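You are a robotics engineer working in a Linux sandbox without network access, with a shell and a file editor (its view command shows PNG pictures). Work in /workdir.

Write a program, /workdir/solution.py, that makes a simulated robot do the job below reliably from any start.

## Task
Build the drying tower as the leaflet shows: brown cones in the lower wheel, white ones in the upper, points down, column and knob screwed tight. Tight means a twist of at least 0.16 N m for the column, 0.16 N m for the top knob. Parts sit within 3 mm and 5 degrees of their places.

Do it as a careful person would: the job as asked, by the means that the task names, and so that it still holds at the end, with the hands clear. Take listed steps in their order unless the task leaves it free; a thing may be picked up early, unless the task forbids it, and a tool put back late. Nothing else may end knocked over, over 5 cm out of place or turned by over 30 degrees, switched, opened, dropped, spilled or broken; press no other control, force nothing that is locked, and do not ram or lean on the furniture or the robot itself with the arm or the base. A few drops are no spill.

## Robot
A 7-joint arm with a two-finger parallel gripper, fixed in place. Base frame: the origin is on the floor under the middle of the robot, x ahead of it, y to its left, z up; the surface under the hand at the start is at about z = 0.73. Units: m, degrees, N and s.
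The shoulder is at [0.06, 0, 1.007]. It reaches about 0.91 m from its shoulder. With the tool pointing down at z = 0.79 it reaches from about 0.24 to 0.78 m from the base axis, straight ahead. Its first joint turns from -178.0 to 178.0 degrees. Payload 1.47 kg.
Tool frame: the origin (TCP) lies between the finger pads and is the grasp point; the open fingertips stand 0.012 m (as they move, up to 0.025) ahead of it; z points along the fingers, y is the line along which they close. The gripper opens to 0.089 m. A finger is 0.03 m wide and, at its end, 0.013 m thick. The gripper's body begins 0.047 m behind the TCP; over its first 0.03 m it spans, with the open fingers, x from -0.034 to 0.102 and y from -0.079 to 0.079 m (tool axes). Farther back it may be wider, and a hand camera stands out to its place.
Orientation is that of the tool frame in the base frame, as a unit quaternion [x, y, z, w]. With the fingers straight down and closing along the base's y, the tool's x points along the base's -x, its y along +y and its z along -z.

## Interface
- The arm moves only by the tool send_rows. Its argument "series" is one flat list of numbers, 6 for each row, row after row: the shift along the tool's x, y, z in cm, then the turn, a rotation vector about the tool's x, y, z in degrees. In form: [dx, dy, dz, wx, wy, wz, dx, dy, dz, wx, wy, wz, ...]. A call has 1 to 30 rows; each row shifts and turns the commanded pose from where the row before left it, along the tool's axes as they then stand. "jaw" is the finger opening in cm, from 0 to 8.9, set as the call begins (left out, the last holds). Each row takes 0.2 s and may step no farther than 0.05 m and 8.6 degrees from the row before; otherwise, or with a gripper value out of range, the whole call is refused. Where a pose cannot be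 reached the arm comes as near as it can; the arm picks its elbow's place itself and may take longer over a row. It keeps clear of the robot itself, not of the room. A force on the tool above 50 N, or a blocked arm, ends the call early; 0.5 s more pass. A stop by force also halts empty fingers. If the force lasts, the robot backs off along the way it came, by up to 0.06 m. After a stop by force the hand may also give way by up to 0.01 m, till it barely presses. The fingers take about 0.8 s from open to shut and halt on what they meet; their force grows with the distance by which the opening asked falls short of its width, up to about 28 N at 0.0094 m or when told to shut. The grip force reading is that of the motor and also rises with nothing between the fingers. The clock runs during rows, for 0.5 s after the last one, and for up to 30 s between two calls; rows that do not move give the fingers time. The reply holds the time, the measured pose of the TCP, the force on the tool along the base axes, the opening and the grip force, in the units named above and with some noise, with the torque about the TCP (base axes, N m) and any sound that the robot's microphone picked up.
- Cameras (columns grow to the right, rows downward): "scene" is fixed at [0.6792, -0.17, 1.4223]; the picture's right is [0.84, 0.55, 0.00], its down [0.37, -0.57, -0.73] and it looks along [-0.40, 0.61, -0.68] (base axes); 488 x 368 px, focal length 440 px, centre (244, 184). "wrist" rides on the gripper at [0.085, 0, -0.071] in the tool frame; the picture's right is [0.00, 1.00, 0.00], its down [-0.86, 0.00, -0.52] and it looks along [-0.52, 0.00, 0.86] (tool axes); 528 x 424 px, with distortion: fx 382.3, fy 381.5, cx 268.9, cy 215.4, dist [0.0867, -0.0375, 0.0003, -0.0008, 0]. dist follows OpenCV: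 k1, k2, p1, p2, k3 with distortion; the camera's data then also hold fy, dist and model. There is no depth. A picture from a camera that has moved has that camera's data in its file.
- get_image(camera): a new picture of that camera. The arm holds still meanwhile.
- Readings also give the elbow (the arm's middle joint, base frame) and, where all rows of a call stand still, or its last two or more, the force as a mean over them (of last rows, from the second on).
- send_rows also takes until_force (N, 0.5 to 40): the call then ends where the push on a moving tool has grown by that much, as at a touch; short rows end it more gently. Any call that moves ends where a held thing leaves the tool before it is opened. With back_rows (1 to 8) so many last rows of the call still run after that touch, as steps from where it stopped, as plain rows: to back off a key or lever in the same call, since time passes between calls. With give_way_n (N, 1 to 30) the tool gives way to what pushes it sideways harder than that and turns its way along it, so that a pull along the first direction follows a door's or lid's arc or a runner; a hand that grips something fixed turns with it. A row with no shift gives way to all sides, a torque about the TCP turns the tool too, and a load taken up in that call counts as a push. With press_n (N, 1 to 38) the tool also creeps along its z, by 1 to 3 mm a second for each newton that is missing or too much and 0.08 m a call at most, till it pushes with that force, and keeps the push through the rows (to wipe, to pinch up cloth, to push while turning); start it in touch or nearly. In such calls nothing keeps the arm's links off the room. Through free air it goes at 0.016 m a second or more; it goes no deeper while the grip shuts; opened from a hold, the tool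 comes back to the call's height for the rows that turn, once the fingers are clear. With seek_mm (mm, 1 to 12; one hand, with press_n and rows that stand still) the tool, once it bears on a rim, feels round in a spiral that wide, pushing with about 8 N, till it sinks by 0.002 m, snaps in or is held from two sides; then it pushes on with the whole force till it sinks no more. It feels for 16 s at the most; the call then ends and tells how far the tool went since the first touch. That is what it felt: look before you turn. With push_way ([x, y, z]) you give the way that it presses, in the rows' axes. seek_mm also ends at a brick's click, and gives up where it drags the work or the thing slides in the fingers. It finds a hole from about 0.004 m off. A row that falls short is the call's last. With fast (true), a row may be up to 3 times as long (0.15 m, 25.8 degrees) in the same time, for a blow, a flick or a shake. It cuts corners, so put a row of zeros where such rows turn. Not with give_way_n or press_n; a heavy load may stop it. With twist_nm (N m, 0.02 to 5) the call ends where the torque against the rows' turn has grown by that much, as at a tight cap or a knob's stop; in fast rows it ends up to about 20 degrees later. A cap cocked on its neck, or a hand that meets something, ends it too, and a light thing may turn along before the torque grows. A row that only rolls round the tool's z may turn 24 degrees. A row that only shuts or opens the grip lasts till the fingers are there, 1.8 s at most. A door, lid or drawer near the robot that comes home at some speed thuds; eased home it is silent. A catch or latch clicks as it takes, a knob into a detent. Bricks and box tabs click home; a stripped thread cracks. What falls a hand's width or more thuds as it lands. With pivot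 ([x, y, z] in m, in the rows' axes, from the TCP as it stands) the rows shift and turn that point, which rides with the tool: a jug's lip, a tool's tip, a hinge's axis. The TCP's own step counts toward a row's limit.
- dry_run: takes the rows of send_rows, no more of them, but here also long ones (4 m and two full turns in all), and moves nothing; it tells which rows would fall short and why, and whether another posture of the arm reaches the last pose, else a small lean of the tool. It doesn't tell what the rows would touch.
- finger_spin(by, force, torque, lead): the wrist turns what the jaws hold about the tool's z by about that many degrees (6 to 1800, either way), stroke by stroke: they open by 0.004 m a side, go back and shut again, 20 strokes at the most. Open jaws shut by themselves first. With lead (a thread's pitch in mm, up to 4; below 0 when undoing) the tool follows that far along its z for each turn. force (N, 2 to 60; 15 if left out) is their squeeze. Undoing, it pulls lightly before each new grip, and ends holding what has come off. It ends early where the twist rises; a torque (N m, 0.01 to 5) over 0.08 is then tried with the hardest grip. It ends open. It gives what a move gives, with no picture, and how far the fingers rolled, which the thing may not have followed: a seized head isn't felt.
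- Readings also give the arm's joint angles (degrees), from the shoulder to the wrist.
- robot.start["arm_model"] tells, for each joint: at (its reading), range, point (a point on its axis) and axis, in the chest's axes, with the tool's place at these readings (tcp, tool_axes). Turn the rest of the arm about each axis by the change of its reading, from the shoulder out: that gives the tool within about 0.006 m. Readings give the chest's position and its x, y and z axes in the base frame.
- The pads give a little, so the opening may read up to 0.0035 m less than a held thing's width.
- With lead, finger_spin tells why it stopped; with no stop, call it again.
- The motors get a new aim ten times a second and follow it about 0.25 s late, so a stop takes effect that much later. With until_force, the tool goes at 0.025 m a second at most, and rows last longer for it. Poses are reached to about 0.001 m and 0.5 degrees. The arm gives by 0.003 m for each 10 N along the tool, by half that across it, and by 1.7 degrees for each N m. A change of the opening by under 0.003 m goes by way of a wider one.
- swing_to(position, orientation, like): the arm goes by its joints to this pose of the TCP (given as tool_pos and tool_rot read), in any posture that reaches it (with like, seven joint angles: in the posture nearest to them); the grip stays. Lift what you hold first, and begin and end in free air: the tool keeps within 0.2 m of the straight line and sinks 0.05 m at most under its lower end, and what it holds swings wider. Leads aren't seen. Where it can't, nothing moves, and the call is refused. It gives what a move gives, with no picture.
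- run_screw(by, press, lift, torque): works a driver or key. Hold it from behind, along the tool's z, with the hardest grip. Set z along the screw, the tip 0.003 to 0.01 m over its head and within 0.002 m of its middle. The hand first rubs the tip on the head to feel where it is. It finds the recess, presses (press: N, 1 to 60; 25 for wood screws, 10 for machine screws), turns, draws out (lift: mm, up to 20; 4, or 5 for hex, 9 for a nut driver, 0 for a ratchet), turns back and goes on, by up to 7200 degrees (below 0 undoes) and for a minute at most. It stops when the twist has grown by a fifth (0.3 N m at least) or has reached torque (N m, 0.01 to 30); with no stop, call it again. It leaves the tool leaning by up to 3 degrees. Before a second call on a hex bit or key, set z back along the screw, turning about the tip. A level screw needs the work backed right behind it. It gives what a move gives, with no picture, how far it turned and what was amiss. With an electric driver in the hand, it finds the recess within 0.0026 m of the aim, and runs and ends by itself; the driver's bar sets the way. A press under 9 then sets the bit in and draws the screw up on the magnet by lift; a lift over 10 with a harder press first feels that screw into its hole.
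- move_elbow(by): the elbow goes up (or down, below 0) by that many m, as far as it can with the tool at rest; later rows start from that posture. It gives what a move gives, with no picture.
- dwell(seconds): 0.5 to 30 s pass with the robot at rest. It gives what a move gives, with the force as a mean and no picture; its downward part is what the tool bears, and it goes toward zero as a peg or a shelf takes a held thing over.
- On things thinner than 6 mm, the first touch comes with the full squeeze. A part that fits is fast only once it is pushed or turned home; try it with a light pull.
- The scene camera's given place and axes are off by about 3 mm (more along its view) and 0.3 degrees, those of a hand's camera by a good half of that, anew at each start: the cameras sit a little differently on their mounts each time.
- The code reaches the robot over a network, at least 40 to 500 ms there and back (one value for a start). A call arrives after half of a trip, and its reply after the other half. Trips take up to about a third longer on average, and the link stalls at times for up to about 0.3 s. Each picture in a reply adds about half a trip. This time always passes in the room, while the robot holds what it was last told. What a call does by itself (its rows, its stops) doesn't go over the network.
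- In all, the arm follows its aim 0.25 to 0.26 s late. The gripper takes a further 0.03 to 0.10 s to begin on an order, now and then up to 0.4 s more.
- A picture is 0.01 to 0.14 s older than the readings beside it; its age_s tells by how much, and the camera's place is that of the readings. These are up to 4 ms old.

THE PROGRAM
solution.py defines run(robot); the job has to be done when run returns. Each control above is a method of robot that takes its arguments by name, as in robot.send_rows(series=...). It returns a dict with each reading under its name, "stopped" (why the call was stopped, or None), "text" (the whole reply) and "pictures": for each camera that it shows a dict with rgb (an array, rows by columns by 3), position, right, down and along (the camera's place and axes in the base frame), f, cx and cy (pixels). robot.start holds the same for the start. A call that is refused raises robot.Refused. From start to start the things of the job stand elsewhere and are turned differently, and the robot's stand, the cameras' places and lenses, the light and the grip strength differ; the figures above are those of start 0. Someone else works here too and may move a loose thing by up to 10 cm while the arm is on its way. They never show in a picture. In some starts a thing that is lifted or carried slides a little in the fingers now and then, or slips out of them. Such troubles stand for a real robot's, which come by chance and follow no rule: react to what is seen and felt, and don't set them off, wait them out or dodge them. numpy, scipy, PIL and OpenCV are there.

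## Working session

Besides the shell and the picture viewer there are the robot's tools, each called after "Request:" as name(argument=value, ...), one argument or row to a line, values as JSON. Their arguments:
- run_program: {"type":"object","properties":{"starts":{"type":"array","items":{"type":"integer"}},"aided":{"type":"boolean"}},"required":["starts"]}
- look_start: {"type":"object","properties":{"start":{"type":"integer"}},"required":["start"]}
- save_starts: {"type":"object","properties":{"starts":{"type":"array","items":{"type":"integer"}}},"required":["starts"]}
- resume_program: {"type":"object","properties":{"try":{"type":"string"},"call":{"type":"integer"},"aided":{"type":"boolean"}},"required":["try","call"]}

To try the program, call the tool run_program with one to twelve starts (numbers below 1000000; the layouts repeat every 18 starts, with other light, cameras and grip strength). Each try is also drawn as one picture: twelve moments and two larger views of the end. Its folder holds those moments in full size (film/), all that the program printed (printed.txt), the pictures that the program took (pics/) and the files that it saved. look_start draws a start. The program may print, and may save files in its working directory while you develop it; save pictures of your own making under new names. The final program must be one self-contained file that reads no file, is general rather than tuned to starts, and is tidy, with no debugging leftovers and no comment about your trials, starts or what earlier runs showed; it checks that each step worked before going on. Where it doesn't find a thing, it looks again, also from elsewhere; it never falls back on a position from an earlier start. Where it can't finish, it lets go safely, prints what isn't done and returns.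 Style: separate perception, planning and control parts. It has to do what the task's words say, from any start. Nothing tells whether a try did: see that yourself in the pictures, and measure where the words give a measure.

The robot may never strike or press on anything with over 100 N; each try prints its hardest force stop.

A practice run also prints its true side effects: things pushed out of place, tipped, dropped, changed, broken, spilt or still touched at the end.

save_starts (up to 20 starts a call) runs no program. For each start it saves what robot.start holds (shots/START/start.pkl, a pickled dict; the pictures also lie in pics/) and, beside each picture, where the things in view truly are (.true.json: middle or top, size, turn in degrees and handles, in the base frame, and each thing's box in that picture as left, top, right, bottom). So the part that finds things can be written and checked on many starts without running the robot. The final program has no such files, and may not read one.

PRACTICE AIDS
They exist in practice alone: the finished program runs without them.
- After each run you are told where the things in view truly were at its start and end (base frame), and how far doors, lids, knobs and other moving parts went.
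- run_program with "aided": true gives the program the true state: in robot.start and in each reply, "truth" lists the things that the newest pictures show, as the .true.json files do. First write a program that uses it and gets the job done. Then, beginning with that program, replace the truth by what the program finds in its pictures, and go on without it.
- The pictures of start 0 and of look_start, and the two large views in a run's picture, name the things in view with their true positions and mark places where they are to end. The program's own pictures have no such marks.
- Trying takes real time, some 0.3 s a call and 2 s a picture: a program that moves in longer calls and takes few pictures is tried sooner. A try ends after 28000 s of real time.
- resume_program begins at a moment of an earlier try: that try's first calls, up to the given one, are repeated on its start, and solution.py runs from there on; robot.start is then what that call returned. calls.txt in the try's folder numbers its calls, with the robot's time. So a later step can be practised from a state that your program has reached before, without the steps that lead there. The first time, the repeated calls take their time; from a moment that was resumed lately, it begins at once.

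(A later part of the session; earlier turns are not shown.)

```bash
cd /workdir && cat src/p4_plan.py | sed -n 1,340p
```

```text
# ======================================================================================
# Planning
# ======================================================================================

SHOULDER_HEIGHT, UPPER_ARM, FOREARM, ARM_LENGTH, ARM_RADIUS = 1.007, 0.2977, 0.3512, 0.637, 0.07


class Posture:
    """The arm with its elbow up and its tool at a pose. Places are counted from the shoulder."""

    ORIGIN = at_height(SHOULDER, SHOULDER_HEIGHT)

    def __init__(self, tool):
        self.across, _, self.along = tool.rotation.as_matrix().T
        self.flange = tool.position - 0.247 * self.along - self.ORIGIN
        self.wrist = self.flange
        self.forearm = unit(heading(bearing(self.flange)) - 0.7 * UP)
        for _ in range(6):
            self.offset = unit(self.forearm - (self.forearm @ self.along) * self.along)
            before, self.wrist = self.wrist, self.flange - 0.076 * self.offset
            span, out = np.linalg.norm(self.wrist), heading(bearing(self.wrist))
            cosine = (span ** 2 + FOREARM ** 2 - UPPER_ARM ** 2) / (2 * span * FOREARM)
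            slope = np.arcsin(self.wrist[2] / span) - np.arccos(min(cosine, 1.0))
            self.elbow = self.wrist - FOREARM * (np.cos(slope) * out + np.sin(slope) * UP)
            self.dip = 0.2225 - slope
            self.forearm = np.cos(self.dip) * out - np.sin(self.dip) * UP
            self.settled = np.linalg.norm(self.wrist - before) < 0.001
            if self.settled:
                break

    def joints(self):
        turn = bearing(self.wrist)
        lean = np.degrees(np.arctan2(self.elbow @ heading(turn), self.elbow[2])) - 10.16
        inward = -np.sin(self.dip) * heading(turn) - np.cos(self.dip) * UP
        wrist = np.degrees([np.arctan2(self.along @ heading(turn + 90), self.along @ inward),
                            np.arccos(np.clip(self.along @ self.forearm, -1, 1)),
                            np.arctan2(np.cross(self.offset, self.across) @ self.along, self.offset @ self.across)])
        return [float(angle) for angle in (turn, lean, 0.0, 90 - lean + np.degrees(self.dip), *wrist)]

    @property
    def plain(self):
        """Whether the elbow is not folded up, the forearm not turned over and the wrist well bent."""
        fold = 165 if self.along[2] < -0.99 else 152     # with a leaning tool the true fold is less certain
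        return self.settled and self.joints[3] < fold and abs(self.joints[4]) < 105 and self.joints[5] > 15

    @property
    def spine(self):
        """Points along the middle of the forearm and the wrist, in the base frame."""
        return self.ORIGIN + np.vstack([np.linspace(self.elbow, self.wrist, 11)[3:],
                                        np.linspace(self.wrist, self.flange, 4)[1:]])


@dataclass(frozen=True)
class Aim:
    """A tool pose by its angles.

    The roll is the bearing of the camera's side, counted from straight outward.
    The pitch swings the fingers from straight down toward that side, the bank to the left of it.
    Without a bank, they close along a level line.
    """

    DOWN = Rotation.from_euler("x", 180, degrees=True)

    position: np.ndarray
    roll: float = 0.0
    pitch: float = 0.0
    bank: float = 0.0

    @staticmethod
    def of(pose):
        side, bank, nod = map(float, (pose.rotation * Aim.DOWN).as_euler("ZXY", degrees=True))
        return Aim(pose.position, wrap(side - azimuth(pose.position)), -nod, bank * (abs(bank) > 5))

    @staticmethod
    def facing(side, pitch, point, place, bank=0.0):
        """The aim with the camera toward this bearing that puts a point of the tool frame on a place."""
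        position = place - Aim(place, side - azimuth(place), pitch, bank).pose.rotation.apply(point)
        return Aim(position, wrap(side - azimuth(position)), pitch, bank)

    @property
    def side(self):
        return azimuth(self.position) + self.roll

    def pose(self):
        turn = Rotation.from_euler("ZXY", [self.side, self.bank, -self.pitch], degrees=True)
        return Pose(self.position, turn * self.DOWN)

    @property
    def angles(self):
        return np.array([self.roll, self.pitch, self.bank])

    def shifted(self, offset):
        """The same orientation in the room at another place."""
        position = self.position + offset
        return replace(self, position=position, roll=self.roll + wrap(azimuth(self.position) - azimuth(position)))

    def backed(self, distance):
        return self.shifted(-distance * self.pose.axis)

    def raised(self, height):
        return self.shifted(height * UP)

    def posture(self):
        return Posture(self.pose)

    @property
    def reachable(self):
        wrist = self.posture.wrist
        return (np.linalg.norm(wrist) <= ARM_LENGTH and np.hypot(*wrist[:2]) > 0.16 and reach_of(self.position) > 0.2
                and self.posture.plain and max(abs(self.roll), abs(self.posture.joints[6])) <= 160)

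    def pulled_in(self):
        """The aim, pitched less and moved level toward the shoulder as far as the wrist and the arm's length demand."""
        aim = self
        while abs(aim.pitch) > 4 and not aim.posture.plain:
            aim = replace(aim, pitch=aim.pitch - 4 * np.sign(aim.pitch))
        for _ in range(4):
            excess = np.linalg.norm(aim.posture.wrist) - ARM_LENGTH
            if excess > 0:
                aim = aim.shifted(-1.1 * excess * heading(bearing(aim.posture.wrist)))
        return aim

    def toward(self, other, share):
        return Aim(self.position + share * (other.position - self.position),
                   *map(float, self.angles + share * (other.angles - self.angles)))

    def line_to(self, other, step, turn=7.5):
        """Aims on the straight way to the other, no farther apart than the step and the turn."""
        length = np.linalg.norm(other.position - self.position)
        nearest = min(reach_of(self.position), reach_of(other.position))
        swept = np.abs(other.angles - self.angles) + [np.degrees(length / nearest), 0.0, 0.0]
        count = max(int(np.ceil(max(length / step, np.linalg.norm(swept) / turn))), 1)
        return [self.toward(other, (k + 1) / count) for k in range(count)]


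@dataclass(frozen=True)
class Handle:
    """How a part is held, and from how far it is looked at before."""

    heights: tuple      # places on its axis where it may be gripped, the best first
    depth: float        # how far the fingertips reach past that place when it stands
    wide: float         # opening on the way in and out
    squeeze: float      # by how much the opening that is asked for falls short of its width
    standoff: float


CONE_HANDLE = Handle((0.073, 0.06, 0.047, 0.032, 0.018), 0.008, 0.023, 0.0035, 0.09)
HANDLES = {WHEEL: Handle((0.034,), 0.007, 0.05, 0.032, 0.12),
           COLUMN: Handle((0.055, 0.04, 0.025), 0.008, 0.045, 0.024, 0.12),
           KNOB: Handle((0.013, 0.015, 0.008), 0.006, 0.048, 0.029, 0.12),
           BROWN: CONE_HANDLE,
           WHITE: CONE_HANDLE}


@dataclass(frozen=True)
class Seat:
    """A place for a part. The part meets it this much higher and slides down from there."""

    pose: Pose
    entry: float = 0.0
    keyed: bool = False     # whether a wheel's holes have to point as the pose says


@dataclass(frozen=True)
class Grasp:
    """Where the fingers take a part, how wide it is there, and the shift that frees it."""

    aim: Aim
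    width: float
    way_out: np.ndarray


@dataclass(frozen=True)
class Push:
    """Where the nearly shut fingertips come down behind a part, and how they shift from there."""

    OPENING, STANDOFF = 0.006, 0.09

    body: Body
    aim: Aim
    shift: np.ndarray


@dataclass(frozen=True)
class Scoop:
    """A banked hand with its lower fingertip under the rim of a wheel that stands on its hub at this place."""

    BANK, OPENING, STANDOFF, BITE = 45.0, 0.06, 0.08, 0.011

    place: np.ndarray
    side: float
    bank: float

    @property
    def forward(self):
        return heading(self.side + np.copysign(90, self.bank))

    def aim(self):
        rim = at_height(self.place - (WHEEL.radius + 0.003) * self.forward, TABLE + WHEEL.height - DISC)
        pad = [0.0, np.copysign(self.OPENING / 2, self.bank), fingertip(self.OPENING) - self.BITE]
        return Aim.facing(self.side, 0.0, pad, rim, self.bank)

    @property
    def lift(self):
        """The shift that tips the wheel up until it lies along the finger."""
        return 0.034 * self.forward + 0.057 * UP


@dataclass(frozen=True)
class Flip:
    """A wheel is taken by its rim, turned like a page, and let down on its underside by a scoop in reverse.

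    It is scooped up if it stands on its hub, and grasped from above if it stands on its edge.
    """

    DISC_PLACE = (fingertip(DISC) - Scoop.BITE + WHEEL.radius) * UP

    body: Body
    up: object
    down: Scoop

    @property
    def held(self):
        """The wheel in the tool frame once its rim is gripped."""
        hub = np.array([0.0, -np.sign(self.down.bank), 0.0])
        return Body.along(WHEEL, self.DISC_PLACE + (WHEEL.height - DISC) / 2 * hub, hub)


def sides(pose, step=15):
    """Bearings of the camera's side that keep the pose's axis between the fingers, with its lean that way."""
    if not 4 < pose.lean < 176:
        return [(azimuth(pose.position) + roll, 180.0 * (pose.lean > 90)) for roll in range(-150, 151, step)]
    return [(bearing(pose.axis), pose.lean), (bearing(pose.axis) + 180, -pose.lean)]


def pad_point(pitch, depth, width):
    """The middle of the level line across the finger pad that lies this far over the pad's lowest corner."""
    sine, cosine = max(abs(np.sin(np.radians(pitch))), 1e-6), np.cos(np.radians(pitch))
    across = (np.clip((depth - 0.02 * cosine) / sine, 0, 0.03) + min(depth / sine, 0.03)) / 2
    return [np.sign(pitch) * (across - 0.015), 0.0, fingertip(width) - (depth - across * sine) / cosine]


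def holds(body):
    """The ways to take a body: the cost of the pitch and of the place on the body, the aim and the width."""
    handle = HANDLES[body.shape]
    upright = body.pose.lean < 4
    for rank, height in enumerate(handle.heights[:1] if upright else handle.heights):
        width = 2 * float(np.interp(height + 0.004 * (body.shape in CONES), *body.shape.profile.T))
        depth = handle.depth if abs(body.pose.axis[2]) > 0.8 else width / 2 - 0.0018
        for side, lean in sides(body.pose):
            in_line = [] if upright or abs(lean) > 40 else [-lean]
            for pitch in [*in_line, *range(-40, 81, 10)]:
                points = [] if body.shape is WHEEL and abs(pitch + lean) > 35 else [pad_point(pitch, depth, width)]
                if body.shape is KNOB and not upright and abs(pitch) > 25:
                    points += [[x, 0.0, fingertip(width) - 0.003] for x in (0.0, -0.002 * np.sign(pitch))]
                for point in points:
                    yield abs(pitch) / 15 + rank / 2, Aim.facing(side, pitch, point, body.point(height)), width


def rim_holds(wheel, hub):
    """The ways to take a wheel on its edge by the top of its rim, with its hub along the tool's y or against it."""
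    side, bank = bearing(wheel.pose.axis) + 90 * hub, hub * (wheel.pose.lean - 90)
    for pitch in range(-45, 46, 15) if abs(bank) < 55 else ():
        aim = Aim.facing(side, pitch, Flip.DISC_PLACE, wheel.point(DISC / 2), bank * (abs(bank) > 6))
        yield abs(pitch) / 15, aim, DISC


def placing(held, pose, side, lean=0.0):
    """The aim, with the camera toward this side, that brings a held body to a pose's place and lean."""
    slant = np.degrees(np.arctan2(held.pose.axis[0], -held.pose.axis[2]))
    return Aim.facing(side, wrap(slant - lean), held.position, pose.position)


def placings(held, seat):
    """The ways to bring a held body to a seat."""
    if not seat.keyed:
        return [placing(held, seat.pose, side, lean) for side, lean in sides(seat.pose, 10)]
    first = seat.pose.yaw - (placing(held, seat.pose, 0.0).pose * held.pose).yaw
    return [placing(held, seat.pose, first + k * HOLE_STEP) for k in range(5)]


@functools.lru_cache(maxsize=32)
def hand_skin(*openings):
    """Points on the faces of the hand's boxes, at each of these openings."""
    points = []
    for box in {box for opening in openings for box in hand_boxes(opening)}:
        grid = np.stack(np.meshgrid(*(np.linspace(a, b, int(abs(b - a) / 0.012) + 2) for a, b in box)), axis=-1)
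        points.append(grid[np.isclose(grid[..., None], box).any(axis=(-1, -2))])
    return np.vstack(points)


class Planner:
    """Chooses grasps, placings and ways that keep the hand clear of what is on the table.

    Aims like those that have failed before cost more, so that a new try goes another way.
    """

    MARGIN = 0.015
    UNDERSIDE = ARM_RADIUS * np.vstack([-UP, circle(0.5, -0.87, 6), circle(0.87, -0.5, 10)])

    def __init__(self, bodies, surroundings, failed=()):
        self.bodies, self.surroundings, self.table, self.failed = bodies, surroundings, surroundings.table, failed
        self.solid = np.vstack([np.empty((0, 3)), *(body.pose.apply(body.shape.skin) for body in bodies)])
        self.skyline = self.relief(self.solid, 0.004)

    def canopy(self):
        """The relief that ways through the air keep above."""
        return np.maximum(self.relief(self.solid, self.MARGIN), self.relief(self.surroundings.tall, 0.01)) + self.MARGIN

    def without(self, *bodies):
        return Planner([body for body in self.bodies if body not in bodies], self.surroundings, self.failed)

    def relief(self, points, margin):
        """A map of the highest point within the margin around each cell of the table."""
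        heights = np.full(self.table.cells.shape[:2], TABLE, np.float32)
        np.maximum.at(heights, self.table.index(points), points[:, 2])
        return cv2.dilate(heights, disc_kernel(margin / self.table.CELL + 0.5))

    def sunk(self, relief, aim, opening, held=None):
        """How far the forearm, the hand or what is between its fingers lies under a relief; below zero if over it."""
        opening = round(opening, 3)
        hand = ([hand_skin(opening), held.pose.apply(held.shape.skin)] if held
                else [hand_skin(opening, 0.55 * opening, 0.1 * opening)])
        arm = aim.posture.spine[:, None] + self.UNDERSIDE
        points = np.vstack([aim.pose.apply(np.vstack(hand)), *arm])
        return float((relief[self.table.index(points)] - points[:, 2]).max())

    @staticmethod
    def gaps(points, aim, opening):
        """Distance of the points from each piece of the hand and from the forearm."""
        boxes, spine = np.array(hand_boxes(opening))[..., None], aim.posture.spine
        local = aim.pose.rotation.as_matrix().T @ (points - aim.position).T
        near = (local[2] < 0.06) & (np.abs(local[0]) < 0.17) & (np.abs(local[1]) < 0.15)
```

```bash
cd /workdir && cat src/p4_plan.py | sed -n 340,670p
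```

```text
        near = (local[2] < 0.06) & (np.abs(local[0]) < 0.17) & (np.abs(local[1]) < 0.15)
        local = np.ascontiguousarray(local[:, near])
        beyond = np.abs(local - boxes.mean(axis=2)) - np.ptp(boxes, axis=2) / 2
        high = points[points[:, 2] > spine[:, 2].min() - ARM_RADIUS - 0.03]
        return np.append(beyond.max(axis=1).min(axis=1, initial=1.0), cdist(high, spine).min(initial=1.0) - ARM_RADIUS)

    def crowding(self, aim, opening):
        """A cost that grows as the hand nears things; infinite where it would touch a known one."""
        over_table = min(aim.pose.apply(hand_skin(round(opening, 3)))[:, 2].min(),
                         aim.posture.spine[:, 2].min() - ARM_RADIUS) - TABLE
        gaps = np.append(self.gaps(self.solid, aim, opening), over_table) if over_table > 0.0007 else np.zeros(1)
        if gaps.min() < 0.0007:
            return np.inf
        doubtful = self.gaps(self.surroundings.tall, aim, opening).min()
        return np.exp(-gaps / 0.005).sum() + 2 * np.exp(-max(doubtful, -0.03) / self.MARGIN)

    def passage(self, aim, shift, opening, held=None):
        """The crowding on the straight way from the aim; infinite unless there is open sky at its end."""
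        if self.sunk(self.skyline, aim.shifted(shift), opening, held) > 0 or not aim.shifted(shift / 3).reachable:
            return np.inf
        count = int(np.linalg.norm(shift) / 0.02) + 1
        return max(self.crowding(aim.shifted(shift * (k + 1) / count), opening) for k in range(count))

    def way_out(self, aim, width, held):
        """The cheapest shift that frees a gripped body, with its cost: upward, or else out from under something."""
        for height in (0.03, 0.06):
            cost = self.passage(aim, height * UP, width, held)
            if cost < np.inf:
                return cost / 2, height * UP
        best, body = (np.inf, None), Body(held.shape, aim.pose * held.pose)
        for shift in (0.06 * heading(aim.side + turn) + 0.01 * UP for turn in range(0, 360, 45)):
            if all(body.distance(self.solid - shift * share).min() > -0.002 for share in np.linspace(0.15, 1, 7)):
                best = min(best, (1 + self.passage(aim, shift, width, held), shift), key=lambda option: option[0])
        return best

    @staticmethod
    def twist(aim, roll):
        """The cost of a wrist that is rolled far, or far from where it was."""
        return abs(aim.roll) * (0.002 + abs(aim.pitch) / 4000) + abs(aim.roll - roll) * 0.001

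    def risk(self, aim):
        """The cost of an aim that has failed before, or of a nearly straight wrist, which follows its aim badly."""
        failures = sum(np.linalg.norm(other.position - aim.position) < 0.02
                       and np.hypot(wrap(other.side - aim.side), other.pitch - aim.pitch) < 25 for other in self.failed)
        return failures ** 2 + max(35 - aim.posture.joints[5], 0) / 8 * (abs(aim.pitch) > 20)

    def best_placing(self, held, seats, roll):
        """The cheapest placing of a held body on any of the seats: cost, aim and seat."""
        wide, best = HANDLES[held.shape].wide, (np.inf, None, None)
        options = [(self.twist(aim, roll) + abs(aim.pitch) / 30, aim, seat)
                   for seat in seats for aim in placings(held, seat) if -62 < aim.pitch < 82]
        for cost, aim, seat in sorted(options, key=lambda option: option[0]):
            rise = (seat.entry + self.MARGIN) * UP
            if cost < best[0] and aim.reachable and aim.shifted(rise).reachable:
                cost += self.risk(aim) + self.crowding(aim, wide)
                if cost < best[0]:
                    cost += max(self.passage(aim, shift, wide) for shift in (rise, -0.045 * aim.pose.axis)) / 2
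                if cost < best[0]:
                    best = (cost, aim, seat)
        return best

    def grasps(self, body, ways, roll, wanted=lambda cost, _: cost < np.inf):
        """The wanted ways to take a body that the hand can get into and out of, with their costs; plain ones first."""
        handle, rest = HANDLES[body.shape], self.without(body)
        options = [(cost + self.twist(aim, roll), aim, width) for cost, aim, width in ways]
        for cost, aim, width in sorted(options, key=lambda option: option[0]):
            held = Body(body.shape, aim.pose.inverse() * body.pose)
            if aim.reachable and wanted(cost, held):
                cost += self.risk(aim) + self.crowding(aim, handle.wide)
                if wanted(cost, held):
                    cost += self.passage(aim, -handle.standoff * aim.pose.axis, handle.wide) / 2
                if wanted(cost, held):
                    extra, shift = rest.way_out(aim, width, held)
                    if wanted(cost + extra, held):
                        yield cost + extra, Grasp(aim, width, shift), held

    def best_grasp(self, body, seats, roll, straight=False):
        """The cheapest grasp from which the body can go to one of the seats, or None.

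        A straight grasp has the body's axis along the tool's, as screwing needs it.
        """
        rest, best, onward = self.without(body), (np.inf, None), {}

        def kind(held):
            return tuple(np.round(np.append(held.position * 1500, held.pose.axis * 30)))

        def wanted(cost, held):
            return cost + onward.get(kind(held), 0.0) < best[0] and not (straight and held.pose.lean < 177)

        for cost, grasp, held in self.grasps(body, holds(body), roll, wanted):
            if kind(held) not in onward:
                onward[kind(held)] = rest.best_placing(held, seats, grasp.aim.roll)[0]
            if wanted(cost, held):
                best = (cost + onward[kind(held)], grasp)
        return best[1]

    def push_lines(self, body):
        """The level shifts that a body on the table is free to follow, each with a cost and a place behind the body.

        It is cheap to push toward the open and the middle of the arm's reach, and so that the body does not roll.
        """
        solid, skin = self.without(body).solid, body.pose.apply(body.shape.skin) - at_height(body.middle, TABLE)
        for way in circle(1.0, 0.0, 72) if skin[:, 2].min() < 0.004 else []:
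            gaps = np.array([body.distance(solid - cm / 100 * way).min() for cm in range(18)])
            left = np.cross(UP, way)
            behind = at_height(body.middle + ((skin[np.abs(skin @ left) < 0.017] @ way).min() - 0.018) * way, TABLE)
            for cm, aside in itertools.product((7, 4), np.linspace(-0.02, 0.02, 9)):
                shift, place = cm / 100 * way, behind + aside * left + 0.006 * UP
                room, free = cdist(solid, [place]).min(), gaps[:cm + 1].min() > min(gaps[0], 0) - 0.003
                if free and room > 0.008 and self.surroundings.room_at(body.middle + shift) > 0.04:
                    cost = 70 * abs(aside) + np.exp(3 - room / 0.005) + abs(left @ body.pose.axis)
                    gain = 14 * cm * np.clip(gaps[cm:cm + 11], 0, 0.06).mean()
                    yield cost - gain + 5 * abs(reach_of(body.middle + shift) - 0.5), place, shift

    def pushes(self, body, roll):
        """The pushes that meet a body well and leave room for the hand, with their costs; promising lines first."""
        rest, skin, opening = self.without(body), body.pose.apply(body.shape.skin), Push.OPENING
        for cost, place, shift in sorted(self.push_lines(body), key=lambda line: line[0]):
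            swept = np.vstack([skin - shift * share for share in np.linspace(0.1, 0.7, 7)])
            for turn, pitch in itertools.product(range(0, 360, 30), range(-45, 76, 15)):
                aim = Aim.facing(bearing(shift) + turn, pitch, pad_point(pitch, 0.004, opening), place)
                meets = aim.reachable and self.gaps(swept, aim, opening).min() < -0.0025
                if meets and self.crowding(aim, opening) < np.inf:
                    crowding = (max(rest.crowding(aim.shifted(shift * k / 4), opening) for k in range(5))
                                + self.passage(aim, -Push.STANDOFF * aim.pose.axis, opening))
                    if crowding < np.inf:
                        effort = self.twist(aim, roll) + abs(pitch) / 30 + self.risk(aim)
                        yield cost + crowding + effort, Push(body, aim, shift)

    def best_push(self, body, roll):
        """The cheapest of the first pushes that take a body more into the open, or None."""
        options = itertools.islice(self.pushes(body, roll), 80)
        return min(options, key=lambda option: option[0], default=(np.inf, None))[1]

    def best_scoop(self, places, bank, roll):
        """The cheapest scoop with this bank at any of the places, with its cost. The wheel slides a little ahead."""
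        best = (np.inf, None)
        for scoop in (Scoop(place, side, bank) for place in places for side in range(0, 360, 20)):
            aim, ahead = scoop.aim, scoop.place + 0.02 * scoop.forward
            cost = self.twist(aim, roll) + self.risk(aim) + max(35 - aim.posture.joints[5], 0) / 8
            room = min(cdist(self.solid[:, :2], [ahead[:2]]).min(), self.surroundings.room_at(ahead) + 0.01)
            if cost < best[0] and room > WHEEL.radius and aim.reachable and aim.shifted(1.5 * scoop.lift).reachable:
                cost += self.crowding(aim, Scoop.OPENING) + sum(
                    self.passage(aim, shift, Scoop.OPENING) for shift in (scoop.lift, -Scoop.STANDOFF * aim.pose.axis))
                best = min(best, (cost, scoop), key=lambda option: option[0])
        return best

    def best_flip(self, body, roll):
        """The cheapest flip of a wheel that stands on its hub or on its edge, or None."""
        rest, best = self.without(body), (np.inf, None)
        on_hub = body.pose.lean > 172 and body.position[2] < TABLE + WHEEL.height + 0.004
        for hub in (1, -1) if body.shape is WHEEL else ():
            ups = [rest.best_scoop([at_height(body.position, TABLE)], hub * Scoop.BANK, roll)] if on_hub else []
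            ups += [(cost, grasp) for cost, grasp, _ in self.grasps(body, rim_holds(body, hub), roll)]
            cost, up = min(ups, key=lambda option: option[0], default=(np.inf, None))
            if up:
                extra, down = rest.best_scoop(rest.free_spots(0.09, body.middle), -hub * Scoop.BANK, up.aim.roll)
                best = min(best, (cost + extra, Flip(body, up, down)), key=lambda option: option[0])
        return best[1]

    def route(self, start, goal, opening, held=None):
        """A clear way as three legs: up, across and down. A part is carried low, and over bare table."""
        relief = self.canopy if held else self.canopy + self.MARGIN
        vias = [[]]
        if level_distance(start.position, goal.position) > 0.05:
            vias += [[start.position + length * heading(angle)]
                     for length in (0.07, 0.14) for angle in range(0, 360, 30)]
        ways = [self.contour(start, goal, via, relief, opening, held)
                for via in vias if all(reach_of(place) > 0.28 for place in via)]
        clutter = cv2.blur((self.skyline > TABLE) + 3.0 * (self.surroundings.room == 0), (41, 41))

        def cost(way):
            places = np.array([(aim.pose * held.pose if held else aim).position for aim in (start, *way, goal)])
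            exposure = 15 * (places[:, 2] - TABLE) + 8 * clutter[self.table.index(places)] * bool(held)
            return np.linalg.norm(np.diff(places, axis=0), axis=1) @ (1 + (exposure[1:] + exposure[:-1]) / 2)

        way = min(ways, key=cost)
        return [[aim.pulled_in() for aim in start.line_to(start.raised(way[0].position[2] - start.position[2]), 0.035)],
                way[:0:-2][::-1],
                [aim.pulled_in() for aim in goal.raised(way[-1].position[2] - goal.position[2]).line_to(goal, 0.035)]]

    def contour(self, start, goal, vias, relief, opening, held):
        """Aims from over the start to over the goal that stay above the relief, with one rise and one fall."""
        corners = np.array([at_height(place, 0.0) for place in (start.position, *vias, goal.position)])
        marks = np.append(0, np.cumsum(np.linalg.norm(np.diff(corners, axis=0), axis=1) + 1e-6))
        turn = np.linalg.norm(goal.angles - start.angles)
        along = np.linspace(0, marks[-1], int(max(marks[-1] / 0.013, turn / 3.5)) + 2)
        places = np.column_stack([np.interp(along, marks, x) for x in corners.T])
        level = [replace(start.toward(goal, mark / marks[-1]), position=place) for mark, place in zip(along, places)]
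        heights = np.full(len(level), min(start.position[2], goal.position[2]))
        heights[[0, -1]] = start.position[2], goal.position[2]
        for _ in range(2):
            way = [aim.raised(height).pulled_in() for aim, height in zip(level, heights)]
            heights += np.maximum([self.sunk(relief, aim, opening, held) for aim in way], 0)
            heights = np.minimum(np.maximum.accumulate(heights), np.maximum.accumulate(heights[::-1])[::-1])
            heights = (heights - 1.3 * np.abs(along - along[:, None])).max(axis=1)
        return [aim.raised(height).pulled_in() for aim, height in zip(level, heights)]

    def in_the_clear(self, aim, opening):
        """An aim near this one that the arm reaches with room around the hand; rather aside than higher up."""
        shifts = np.vstack([np.zeros(3), *(circle(length, 0.0, 8) for length in (0.04, 0.08, 0.13))])
        options = [aim.shifted(shift).pulled_in() for shift in shifts]
        for _ in range(2):
            options = [option.raised(max(self.sunk(self.canopy, option, opening), 0)).pulled_in() for option in options]
        return min(options, key=lambda option: np.linalg.norm((option.position - aim.position) * [1, 1, 1.5])
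                   + (not option.reachable))

    def free_spots(self, radius, near, count=6):
        """Bare places well within reach that have this much room around them, the nearest first."""
        spots = np.array([at_height(SHOULDER, TABLE) + reach * heading(azimuth(near) + turn)
                          for reach in np.arange(0.34, 0.65, 0.03) for turn in range(-90, 91, 4)])
        room = self.surroundings.room_at(spots)
        for body in self.bodies:
            room = np.minimum(room, body.distance(spots + 0.008 * UP))
        merit = np.minimum(room - radius, 0.06) * 6 - np.linalg.norm(spots - near, axis=1)
        chosen = []
        for k in np.argsort(-merit):
            if room[k] > radius and all(level_distance(spots[k], spot) > 0.05 for spot in chosen):
                chosen.append(spots[k])
        return chosen[:count]

    def stands(self, shape, slots, near):
        """Seats off the tower where a part can stand: free slots for a cone, bare table for the others."""
        if shape in CONES:
            return [Seat(slot, BLOCK.height - BLOCK_SLOTS[0][2]) for slot in slots
                    if Body(shape, slot.shifted(0.03 * UP)).distance(self.solid).min() > 0.002]
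        return [Seat(Pose(spot)) for spot in self.free_spots(shape.radius + 0.035, near)]

    def beds(self, shape, near):
        """Seats where a part lies across the arm's reach, from where it can be stood up."""
        spots = self.free_spots(0.07, at_height(SHOULDER, TABLE) + 0.48 * heading(azimuth(near)))
        return [Seat(Body.along(shape, spot + (shape.radius + 0.0015) * UP, heading(azimuth(spot) + turn)).pose)
                for spot in spots if shape is not WHEEL for turn in (-100, -60, 60, 100)]


def tower_seat(tower, hole):
    """The seat of the tower's next part. A wheel's holes lie over those below, or one points outward."""
    step = STEPS[tower.done]
    if step.shape is WHEEL:
        tower = tower.turned(tower.done > 0, tower.yaws[0] if tower.done else azimuth(tower.position))
    return Seat(tower.place(tower.done, hole), step.entry, keyed=step.shape is WHEEL)


def tower_seats(tower, loose):
    """The seats for the tower's next part that no loose body covers, by their holes."""
    points = np.vstack([np.zeros(3), *(body.pose.apply(body.shape.skin) for body in loose)])
    seats = {hole: tower_seat(tower, hole) for hole in tower.open_holes()}
    return {hole: seat for hole, seat in seats.items()
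            if Body(STEPS[tower.done].shape, seat.pose).distance(points).min() > 0}


def is_engaged(body, tower):
    """Whether a part that is to be screwed on next already sits on its stud."""
    step, offset = STEPS[tower.done], body.position - tower.place(tower.done).position
    centred = body.pose.lean < 4 and np.hypot(*offset[:2]) < 0.003
    return bool(step.torque) and centred and offset[2] < step.entry - 0.0015


@dataclass(frozen=True)
class Move:
    """A part to take, its grasp, and the seats off the tower where it may go; none if it is to be mounted."""

    body: Body
    grasp: Grasp
    seats: tuple = ()


class Strategy:
    """Decides which part to move next for the leaflet's current step, and where to."""

    def __init__(self, scene, planner, roll):
        self.scene, self.planner, self.roll, self.step = scene, planner, roll, STEPS[scene.tower.done]

    def next_move(self):
        """A flip, or else a move, or else a push, or None.

        Fallen parts go first, while there is most room around them; of the others the farthest.
        """
        parts = sorted((body for body in self.scene.loose if body.shape is self.step.shape),
                       key=lambda body: -reach_of(body.position))
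        groups = [[body for body in parts if self.scene.stands_ready(body) == ready] for ready in (False, True)]
        moves = (way(self.planner, body) for group in groups
                 for way in (self.to_tower, self.aside, self.room_for) for body in group)
        flips = (self.planner.best_flip(body, self.roll) for body in groups[0])
        pushes = (self.planner.best_push(body, self.roll) for body in groups[0])
        return next((move for move in itertools.chain(flips, moves, pushes) if move), None)

    def to_tower(self, planner, body):
        """A move onto the tower. A fallen wheel has to be set aside first, so that the cones can be checked."""
        if body.shape is WHEEL and self.scene.tower.cones and not self.scene.stands_ready(body):
            return None
        seats = tower_seats(self.scene.tower, besides(self.scene.loose, body)).values()
        grasp = planner.best_grasp(body, seats, self.roll, straight=bool(self.step.torque))
        return grasp and Move(body, grasp)

    def aside(self, planner, body, wanted=None):
        """A move to a better place off the tower, out of the way of a wanted move."""
        for seats in (planner.stands(body.shape, self.scene.slots, body.middle), planner.beds(body.shape, body.middle)):
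            seats = tuple(seat for seat in seats if not (wanted and self.hinders(Body(body.shape, seat.pose), wanted)))
            grasp = planner.best_grasp(body, seats, self.roll) if seats else None
            if grasp:
                return Move(body, grasp, seats)
        return None

    def hinders(self, other, move):
        alone, handle, aim = Planner([other], self.scene.surroundings), HANDLES[move.body.shape], move.grasp.aim
        held = Body(move.body.shape, aim.pose.inverse() * move.body.pose)
        return np.isinf(alone.crowding(aim, handle.wide)
                        + alone.passage(aim, -handle.standoff * aim.pose.axis, handle.wide)
                        + alone.passage(aim, move.grasp.way_out, move.grasp.width, held))

    def room_for(self, planner, body):
        """A move of a neighbour that keeps the hand from a body."""
        movable = [other for other in self.scene.loose if other.shape is not BLOCK and other is not body]
        movable += self.scene.tower.cones if self.step.shape in CONES else []
        movable.sort(key=lambda other: body.distance(other.pose.apply(other.shape.skin)).min())
        for count in (1, 2, 4, 10):
            freed = planner.without(*movable[:count])
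            wanted = self.to_tower(freed, body) or self.aside(freed, body)
            for other in movable[:count] if wanted else []:
                if self.hinders(other, wanted):
                    due = other.shape is self.step.shape and other in self.scene.loose
                    move = (due and self.to_tower(planner, other)) or self.aside(planner, other, wanted)
                    if move:
                        return move
        return None
```

```bash
cd /workdir && cat src/p6_job.py | sed -n 1,270p
```

```text
# ======================================================================================
# The job
# ======================================================================================

class Builder:
    """Mounts the parts in the leaflet's order, and checks each step before the next."""

    SURVEYS = [(0.52, (-14, 14, 42, -42)), (0.36, (-35, 0, 35)), (0.62, (0, 30, 60, -30, -60))]
    SURE = 0.3
    PATIENCE = 4
    HOVER = 0.015       # how far a part stays over its seat's entry until it is lowered by feel

    def __init__(self, robot):
        self.arm, self.scene = Arm(robot), Scene()
        self.held, self.lost_at, self.failed = None, None, []
        camera = robot.start["pictures"]["scene"]
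        eye, along = np.array(camera["position"]), np.array(camera["along"])
        self.middle = azimuth(eye + along * (TABLE - eye[2]) / along[2])

    @property
    def planner(self):
        return Planner(self.scene.bodies, self.scene.surroundings, self.failed)

    @property
    def carried(self):
        return Body(self.held.shape, self.arm.tool * self.held.pose)

    def height_over(self, seat):
        return self.carried.position[2] - seat.pose.position[2]

    @contextlib.contextmanager
    def trying(self, aim):
        """Takes note of the aim if what is done with it fails."""
        try:
            yield
        except Setback:
            self.failed.append(aim)
            raise

    def travel(self, goal, opening=None):
        """Goes up, across and down to the goal. An empty hand takes this opening on the way.

        The arm swings its elbow out and down rather than roll its forearm, so such a roll is made in stages.
        """
        if not self.held:
            self.unwind()
        up, across, down = self.planner.route(self.arm.aim, goal, max(opening or 0.0, self.arm.opening), self.held)
        if up[-1].position[2] > self.arm.commanded.position[2] + 0.0005:
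            self.arm.move(*up)
        self.arm.settle()
        for _, stage in itertools.groupby(across, key=lambda aim: round(aim.posture.joints[4] / 30)):
            self.arm.move(*stage, **({"jaw": opening * 100} if opening else {}))
            self.arm.settle()
        if np.linalg.norm(down[-1].position - self.arm.commanded.position) > 0.0005:
            self.arm.move(*down)

    def rise(self, height):
        here = self.arm.aim
        if here.position[2] < height:
            self.arm.move(*(aim.pulled_in() for aim in here.line_to(here.raised(height - here.position[2]), 0.035)))

    def unwind(self):
        """Brings a contorted arm back to its plain posture, high over the table."""
        if self.arm.contorted:
            with contextlib.suppress(Setback):
                self.rise(1.14)
            self.arm.swing(Aim(at_height(SHOULDER, 1.14) + 0.45 * heading(azimuth(self.arm.tool.position))))

    # ---- Finding things

    def survey(self, reach, turns, views):
        """Adds views from above, but keeps to where the table has been seen, for walls stand beyond it."""
        self.rise(1.12)
        self.arm.grip(0.089)
        for turn in turns:
            if len(views) < 2 or table_reaches(views, self.middle + turn * 1.1):
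                with contextlib.suppress(Refusal):
                    self.arm.swing(Aim(at_height(SHOULDER, 1.2) + reach * heading(self.middle + turn), 0.0, 31.0))
                    views.append(self.arm.look())
        if not views:
            raise Setback("the table cannot be looked at")

    def inspect(self, place):
        """Looks at a place from four sides. Returns the views."""
        tops = [body.point(body.shape.height)[2] for body in self.scene.bodies
                if level_distance(body.position, place) < 0.15]
        height = max([0.84, place[2] + 0.06, *tops]) + 0.05
        rolls, views = (-135.0, -45.0, 45.0, 135.0), []
        for roll in rolls[::1 if self.arm.aim.roll < 0 else -1]:
            aim = Aim(at_height(place, height), roll)
            aim = aim.shifted((0.6 * (height - place[2]) - 0.06) * heading(aim.side))
            self.travel(self.planner.in_the_clear(aim, 0.089), 0.089)
            views.append(self.arm.look())
        return views

    def calibrate(self, surveyed):
        """Measures the hand camera's mount and the foot's place, by looking at the foot from four sides."""
        views = self.inspect(self.scene.tower.position + 0.04 * UP)
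        wheels = [(body, surveyed) for body in self.scene.loose if body.shape is WHEEL]
        mount = calibrate([(self.scene.tower.disc, views + surveyed), *wheels])
        for view in views + surveyed:
            view.remount(mount)
        foot, share = locate(views, self.scene.tower.disc)
        if share < 0.45 or not mount.any():
            raise Setback("the foot is not where it was")
        self.arm.mount, self.scene.tower = mount, Tower(foot.position)
        self.scene.survey(surveyed, untouched=True)

    def look_for(self, body):
        """Looks closely for a part near where it is guessed to be, however it lies. Tells whether it was found.

        A doubtful find, or one off to the side, is looked at once more.
        """
        for _ in range(2):
            place = body.middle
            body, sure = find_fallen(self.inspect(place), self.scene.tint, body, self.scene.bodies)
            if sure < 0.3 or not self.scene.surroundings.admits(body):
                return False
            if sure > 0.5 and level_distance(body.middle, place) < 0.05:
                break
        return sure > (0.36 if body.shape is COLUMN and body.pose.lean < 4 else 0.45) and self.scene.add(body)

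    def hunt(self, shape, views, tried):
        """Looks for a missing part where the views hint at it, and where it was lost."""
        centres = [at_height(SHOULDER, TABLE) + 0.52 * heading(self.middle + turn) for turn in (-35, 0, 35)]
        guesses = hints(views, self.scene, shape, centres if tried or self.lost_at is None else [self.lost_at])
        guesses[1:1] = [] if self.lost_at is None else [Body(shape, Pose(at_height(self.lost_at, TABLE)))]
        for guess in guesses:
            if all(level_distance(guess.middle, place) > 0.05 for place in tried):
                tried.append(guess.middle)
                if self.look_for(guess):
                    return True
        return False

    def take_stock(self):
        """Finds the tower and the loose parts, from more and more places while something is missing."""
        views, tried, untouched = [], collections.defaultdict(list), not self.arm.mount.any()
        for reach, turns in self.SURVEYS:
            self.survey(reach, turns, views)
            found = self.scene.survey(views, untouched)
            for shape in [] if untouched else self.scene.missing:
                if self.hunt(shape, views, tried[shape]):
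                    self.scene.surroundings = Surroundings(self.scene.surroundings.table, self.scene.bodies)
            if found and not self.scene.missing:
                break
        if not self.scene.tower:
            raise Setback("the tower's foot was not found")
        if untouched:
            self.calibrate(views)

    # ---- Handling a part

    def confirm(self, body, extent):
        """Looks at a loose part and corrects its pose. Returns its place.

        Seen at a flat angle, it is only corrected across the line of sight.
        """
        view = self.arm.look()
        seen, share = locate([view], body, besides(self.scene.bodies, body), extent)
        if share < self.SURE:
            raise Setback(f"the {body.shape.name} is not where it was")
        ray = unit(body.middle - view.eye)
        unsure = at_height(ray, 0.0) * (ray @ (seen.position - body.position)) * (ray[2] > -0.68)
        body.pose = seen.pose.shifted(-unsure)
        return body.position

    def close_on(self, body, grasp):
        """Goes down to the body, with the grasp following it as the looks correct its pose, and grips it."""
        aim, offset = grasp.aim, grasp.aim.position - body.middle
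        steady, expected = self.scene.stands_ready(body), body.position
        first = self.confirm(body, 0.8)
        aim = aim.shifted(body.middle + offset - aim.position)
        self.arm.move(aim.backed(0.07))
        if self.arm.feel(aim.position - self.arm.commanded.position, 4):
            if np.linalg.norm(aim.position - self.arm.tool.position) > 0.004:
                raise Setback(f"the fingers met something on their way to the {body.shape.name}")
            self.arm.move(self.arm.aim.raised(0.0015))
        place = self.confirm(body, 0.4)
        if steady:
            place = np.median([expected, first, place], axis=0)
        elif np.linalg.norm(place - first) < 0.003:
            place = (first + place) / 2
        if np.linalg.norm(place - first) > 0.003:
            self.arm.feel(place - first, 4)
        body.pose = replace(body.pose, position=place)
        pose = self.arm.tool.inverse() * body.pose
        self.arm.grip(max(grasp.width - HANDLES[body.shape].squeeze, 0.0))
        if not max(grasp.width - 0.0045, self.arm.jaw + 0.001) < self.arm.opening < grasp.width + 0.0032:
            raise Setback(f"the fingers did not close on the {body.shape.name}")
        self.held, self.arm.width = Body(body.shape, Pose(pose.position * [1, 0, 1], pose.rotation)), self.arm.opening

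    def take(self, body, grasp):
        """Grips a body. If that fails, the hand backs out and the body counts as missing."""
        handle = HANDLES[body.shape]
        with self.trying(grasp.aim):
            self.travel(grasp.aim.backed(handle.standoff).pulled_in(), handle.wide)
            start = self.arm.aim
            try:
                self.close_on(body, grasp)
            except Setback:
                self.arm.grip(handle.wide)
                self.arm.move(start)
                raise
            finally:
                self.lost_at = body.middle
                self.scene.remove(body)

    def pick(self, body, grasp):
        """Takes a body and lifts it free."""
        self.take(body, grasp)
        if body.pose.lean < 4 and level_distance(body.position, self.scene.tower.position) > 0.07:
            self.arm.move(self.arm.aim.shifted(grasp.way_out))
        elif self.arm.feel(grasp.way_out, 7, gentle=0.0):
            self.arm.move(grasp.aim)
            self.release()
            self.failed.append(grasp.aim)
            raise Setback(f"the {body.shape.name} is caught")

    def check_hold(self):
        """Looks how the part sits in the fingers now. Returns the view."""
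        view = self.arm.look()
        self.held = held_pose(view, self.held, self.scene.bodies)
        return view

    def lower(self, seat, side, lean, force):
        """Lowers the held part onto the seat until it bears. Returns by how much it stands too high."""
        self.arm.move(placing(self.held, seat.pose, side, lean).raised(seat.entry + self.HOVER))
        self.arm.feel(-(seat.entry + self.HOVER + 0.007) * UP, force, gentle=0.012)
        return self.height_over(seat)

    def release(self):
        self.lost_at = self.carried.middle
        handle, self.held = HANDLES[self.held.shape], None
        self.arm.grip(handle.wide)
        self.arm.move(self.arm.aim.backed(0.045).pulled_in())

    def set_down(self, seats):
        """Puts the held part down on one of the seats, as a loose part."""
        _, aim, seat = self.planner.best_placing(self.held, seats, self.arm.aim.roll)
        if aim is None:
            raise Setback(f"there is no place to put the {self.held.shape.name} down")
        lean = seat.pose.lean * np.sign(seat.pose.axis @ heading(aim.side))
        with self.trying(aim):
            for _ in range(3):
                self.travel(aim.raised(seat.entry + self.HOVER))
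                self.check_hold()
                if self.lower(seat, aim.side, lean, 2.5) < 0.008:
                    break
                self.arm.move(aim.raised(seat.entry + self.HOVER))
            else:
                raise Setback(f"the {self.held.shape.name} cannot be put down")
        body = Body(self.held.shape, Pose(seat.pose.position, self.carried.pose.rotation))
        self.release()
        if seat.pose.lean < 4:
            self.scene.add(settled(body))
        elif not self.look_for(body):
            raise Setback(f"the {body.shape.name} has rolled away")

    def lay_down(self):
        """Lowers the held part onto bare table, however low it may hang in the fingers, and lets go."""
        self.unwind()
        hanging = self.carried.pose.shifted(-0.6 * self.held.shape.height * UP)
        self.held = Body(self.held.shape, self.arm.tool.inverse() * hanging)
        spots = self.planner.free_spots(0.08, self.arm.tool.position) or [self.arm.tool.position]
        self.travel(Aim(at_height(spots[0], TABLE + 0.17), float(np.clip(self.arm.aim.roll, -90, 90))))
        self.arm.feel(-0.15 * UP, 2.5, gentle=0.0)
        self.release()
        self.lost_at = spots[0]
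```

```bash
cd /workdir && cat src/p6_job.py | sed -n 270,520p
```

```text
        self.lost_at = spots[0]

    def free_hand(self):
        """Puts down what the hand holds: on a stand if the hold is firm and allows that, or else as it comes."""
        if self.arm.width:
            with contextlib.suppress(Setback):
                self.set_down(self.planner.stands(self.held.shape, self.scene.slots, self.lost_at))
        if self.held:
            self.lost_at = self.arm.tool.position
            if self.arm.holds_something():
                self.lay_down()
            self.held = None

    def push(self, push):
        """Slides a part that cannot be gripped into the open, and finds it there."""
        start = push.aim.backed(Push.STANDOFF).pulled_in()
        self.travel(start, Push.OPENING)
        self.arm.move(push.aim.backed(0.06))
        self.scene.remove(push.body)
        self.lost_at = push.body.middle
        if self.arm.feel(0.06 * push.aim.pose.axis, 4) or self.arm.feel(push.shift, 5, gentle=0.0):
            self.failed.append(push.aim)
        moved = at_height(self.arm.tool.position - push.aim.position, 0.0)
        self.arm.move(self.arm.aim.shifted(-0.1 * moved), push.aim.backed(0.03), start)
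        if not self.look_for(Body(push.body.shape, push.body.pose.shifted(0.85 * moved))):
            raise Setback(f"the {push.body.shape.name} has rolled away")

    def scoop_up(self, body, scoop):
        """Gets a finger under the rim of an overturned wheel, tips the wheel up and grips it there."""
        with self.trying(scoop.aim):
            self.travel(scoop.aim.backed(Scoop.STANDOFF), Scoop.OPENING)
            start, self.lost_at = self.arm.aim, body.middle
            self.scene.remove(body)
            way_in = Scoop.STANDOFF * scoop.aim.pose.axis
            if self.arm.feel(way_in, 4, gentle=0.024) or self.arm.feel(0.006 * scoop.forward, 5):
                self.arm.move(start)
                raise Setback("the fingers met something on their way under the wheel")
            self.arm.feel(scoop.lift - 0.006 * scoop.forward, 7, gentle=0.0)
            self.arm.grip(0.0)
            if abs(self.arm.opening - DISC) > 0.005:
                self.ease_down(scoop)
                raise Setback("the fingers did not close on the wheel's rim")

    def ease_down(self, scoop):
        """Opens the fingers, lowers a wheel's rim on the lower one and draws that out."""
        self.held, self.lost_at = None, scoop.place
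        self.arm.grip(Scoop.OPENING)
        self.arm.feel(scoop.aim.position - self.arm.commanded.position, 5, gentle=0.0)
        self.arm.move(self.arm.aim.backed(0.02), self.arm.aim.backed(Scoop.STANDOFF))

    def flip(self, flip):
        """Turns a fallen wheel back onto its underside, and finds it there."""
        (self.scoop_up if isinstance(flip.up, Scoop) else self.pick)(flip.body, flip.up)
        self.held, self.arm.width = flip.held, None
        with self.trying(flip.down.aim):
            self.travel(flip.down.aim.shifted(flip.down.lift).raised(0.03))
            self.arm.feel(-0.04 * UP, 2.5)
            self.ease_down(flip.down)
        if not self.look_for(Body(WHEEL, Pose(flip.down.place))):
            raise Setback("the wheel has rolled away")

    def fetch(self, step):
        """Takes a part for this step in a grasp that can mount it, after moving parts about if need be."""
        for _ in range(10):
            move = Strategy(self.scene, self.planner, self.arm.aim.roll).next_move()
            if move is None:
                break
            if isinstance(move, Push):
                self.push(move)
            elif isinstance(move, Flip):
                self.flip(move)
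            elif move.seats:
                self.pick(move.body, move.grasp)
                self.set_down(move.seats)
            else:
                if step.shape is WHEEL and self.scene.tower.cones:
                    self.check_cones()
                (self.take if is_engaged(move.body, self.scene.tower) else self.pick)(move.body, move.grasp)
                return
        known = [body for body in self.scene.loose if body.shape is step.shape]
        for body in known:
            if not self.scene.stands_ready(body):
                self.lost_at = body.middle
                self.scene.remove(body)
        raise Setback(f"the {step.shape.name} " + ("cannot be gripped where it is" if known else "was not found"))

    # ---- Mounting a part

    def check_tower(self, views):
        """Corrects the tower's place and the turn of its top wheel, if the views show them well.

        Tells whether it may still be there: it is, or a held wheel hides it.
        """
        tower, share = follow_tower(views, self.scene.tower, self.scene.loose + ([self.carried] if self.held else []))
        if share > 0.45:
            hidden = self.held and self.held.shape is WHEEL
            self.scene.tower = replace(tower, yaws=self.scene.tower.yaws) if hidden else tower
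        return not 0 < share < self.SURE

    def confirm_tower(self):
        """Looks at the held part and the tower under it. A tower that has gone is sought from higher up."""
        if not self.check_tower([self.check_hold()]):
            self.rise(1.1)
            table = TableMap([self.arm.look()], self.scene.tint)
            self.scene.tower = find_tower(table, self.scene.tower) or self.scene.tower
            raise Setback("the tower is not where it was")

    def insert_cone(self, step, seat, side):
        """Lowers the held cone into its hole, and taps round for it after a miss. Tells whether it went in."""
        for offset in [np.zeros(3), *circle(0.0022, 0.0, 3)]:
            high = self.lower(replace(seat, pose=seat.pose.shifted(offset)), side, 0.0, 2.5)
            if abs(high - step.entry) > 0.004:
                return -0.005 < high < step.rest
            self.arm.move(self.arm.aim.raised(0.005))
        return False

    def put_on_stud(self, step, seat, side):
        """Lowers the held part onto its stud, and feels round for it after a miss. Tells whether it went on.

        A wheel that catches on its way down is first pushed on, for the search would drag the tower along.
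        """
        self.lower(seat, side, 0.0, 4)
        for _ in range(2):
            if step.rest < self.height_over(seat) < step.entry - 0.005:
                self.arm.feel(-(self.height_over(seat) + 0.005) * UP, 5)
            if step.rest < self.height_over(seat) < step.entry + 0.006 and self.arm.seek(0.005) and step.torque:
                return True
        return -0.005 < self.height_over(seat) < step.rest + 0.0006

    def screw(self, step):
        """Turns the held part down its thread until it is tight, and lets go."""
        self.lost_at, self.held = self.carried.middle, None
        for _ in range(5):
            tight, gone = self.arm.spin(1800, step.torque)
            self.arm.grip(HANDLES[step.shape].wide)
            self.arm.move(Aim(at_height(self.scene.tower.position, self.arm.tool.position[2])))
            self.arm.settle()
            if tight or gone:
                break
        self.arm.move(self.arm.aim.raised(0.07))
        if not tight:
            raise Setback(f"the {step.shape.name} did not come tight")

    def choose_seat(self, step):
        """The best hole for the held part, its seat, and the aim that puts the part there."""
        seats = tower_seats(self.scene.tower, self.scene.loose)
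        _, aim, seat = self.planner.best_placing(self.held, seats.values(), self.arm.aim.roll)
        if aim is None:
            raise Setback(f"the {step.shape.name} cannot reach its place")
        return next(hole for hole in seats if seats[hole] is seat), seat, aim

    def bring(self, step):
        """Brings the held part to the tower and into its hole or onto its stud. Returns the hole.

        If the wheel below has turned since it was last seen, the seat is chosen anew.
        """
        hole, seat, aim = self.choose_seat(step)
        with self.trying(aim):
            for _ in range(3):
                self.travel(aim.raised(step.entry + self.HOVER))
                self.confirm_tower()
                expected, seat = seat, tower_seat(self.scene.tower, hole)
                if level_distance(seat.pose.position, expected.pose.position) > 0.008:
                    hole, seat, aim = self.choose_seat(step)
                    continue
                aim = min(placings(self.held, seat), key=lambda other: abs(wrap(other.side - aim.side)))
                if (self.insert_cone if step.shape in CONES else self.put_on_stud)(step, seat, aim.side):
                    return hole
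                self.arm.move(self.arm.aim.raised(step.entry + self.HOVER - self.height_over(seat)))
            raise Setback(f"the {step.shape.name} does not go into its place")

    def mount(self, step):
        """Fits the held part to the tower, and checks that it sits there."""
        hole = None if is_engaged(self.carried, self.scene.tower) else self.bring(step)
        before = tower = self.scene.tower
        if step.shape is WHEEL:
            tower = tower.turned(tower.done > 0, self.carried.pose.yaw)
        if step.torque:
            self.screw(step)
        else:
            self.release()
        self.scene.tower = replace(tower, holes=(*tower.holes, hole))
        if not self.sits([self.arm.look()]) and not self.sits(self.inspect(self.scene.tower.bodies[-1].middle)):
            self.scene.tower = before
            raise Setback(f"the {step.shape.name} does not sit in its place")

    def sits(self, views):
        """Whether the views show the part mounted last in its place."""
        self.check_tower(views)
        return in_place(views, self.scene.tower.bodies[-1], self.scene.bodies)

    def check_cones(self):
        """Looks from four sides whether the cones of the uppermost wheel are all still in their places."""
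        views = self.inspect(self.scene.tower.disc.middle)
        self.check_tower(views)
        gone = [cone for cone in self.scene.tower.cones if not in_place(views, cone, self.scene.bodies)]
        if gone:
            self.lost_at, self.scene.tower = gone[0].middle, self.scene.tower.without(*gone)
            raise Setback(f"a {gone[0].shape.name} is out of its place")

    # ---- The whole job

    def recover(self):
        """Frees the hand and finds everything anew."""
        self.free_hand()
        self.unwind()
        self.take_stock()

    def build(self):
        """Works through the leaflet. Returns the last setback if the job had to be given up."""
        setbacks, setback, unsure = collections.Counter(), None, True
        while max(setbacks.values(), default=0) < self.PATIENCE:
            try:
                if unsure:
                    self.recover()
                unsure = False
                if self.scene.tower.done == len(STEPS):
                    return self.check_cones()
                step = STEPS[self.scene.tower.done]
                self.fetch(step)
                self.mount(step)
            except Setback as error:
                setback, unsure = error, True
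                setbacks[self.scene.tower and self.scene.tower.done, str(error)] += 1
        return setback

    def withdraw(self):
        """Lets go of what is still held, as low as possible, and takes the hand clear."""
        with contextlib.suppress(Setback):
            self.free_hand()
        with contextlib.suppress(Setback):
            if self.held:
                self.arm.feel((TABLE - self.arm.tool.position[2]) * UP, 3)
                self.release()
        with contextlib.suppress(Setback):
            self.rise(1.05)


def run(robot):
    builder = Builder(robot)
    setback = builder.build()
    builder.withdraw()
    if setback:
        left = STEPS[builder.scene.tower.done if builder.scene.tower else 0:]
        print(f"Not finished, because {setback}. Not mounted: {', '.join(s.shape.name for s in left) or 'nothing'}.")
    else:
        print("The drying tower is built.")
```

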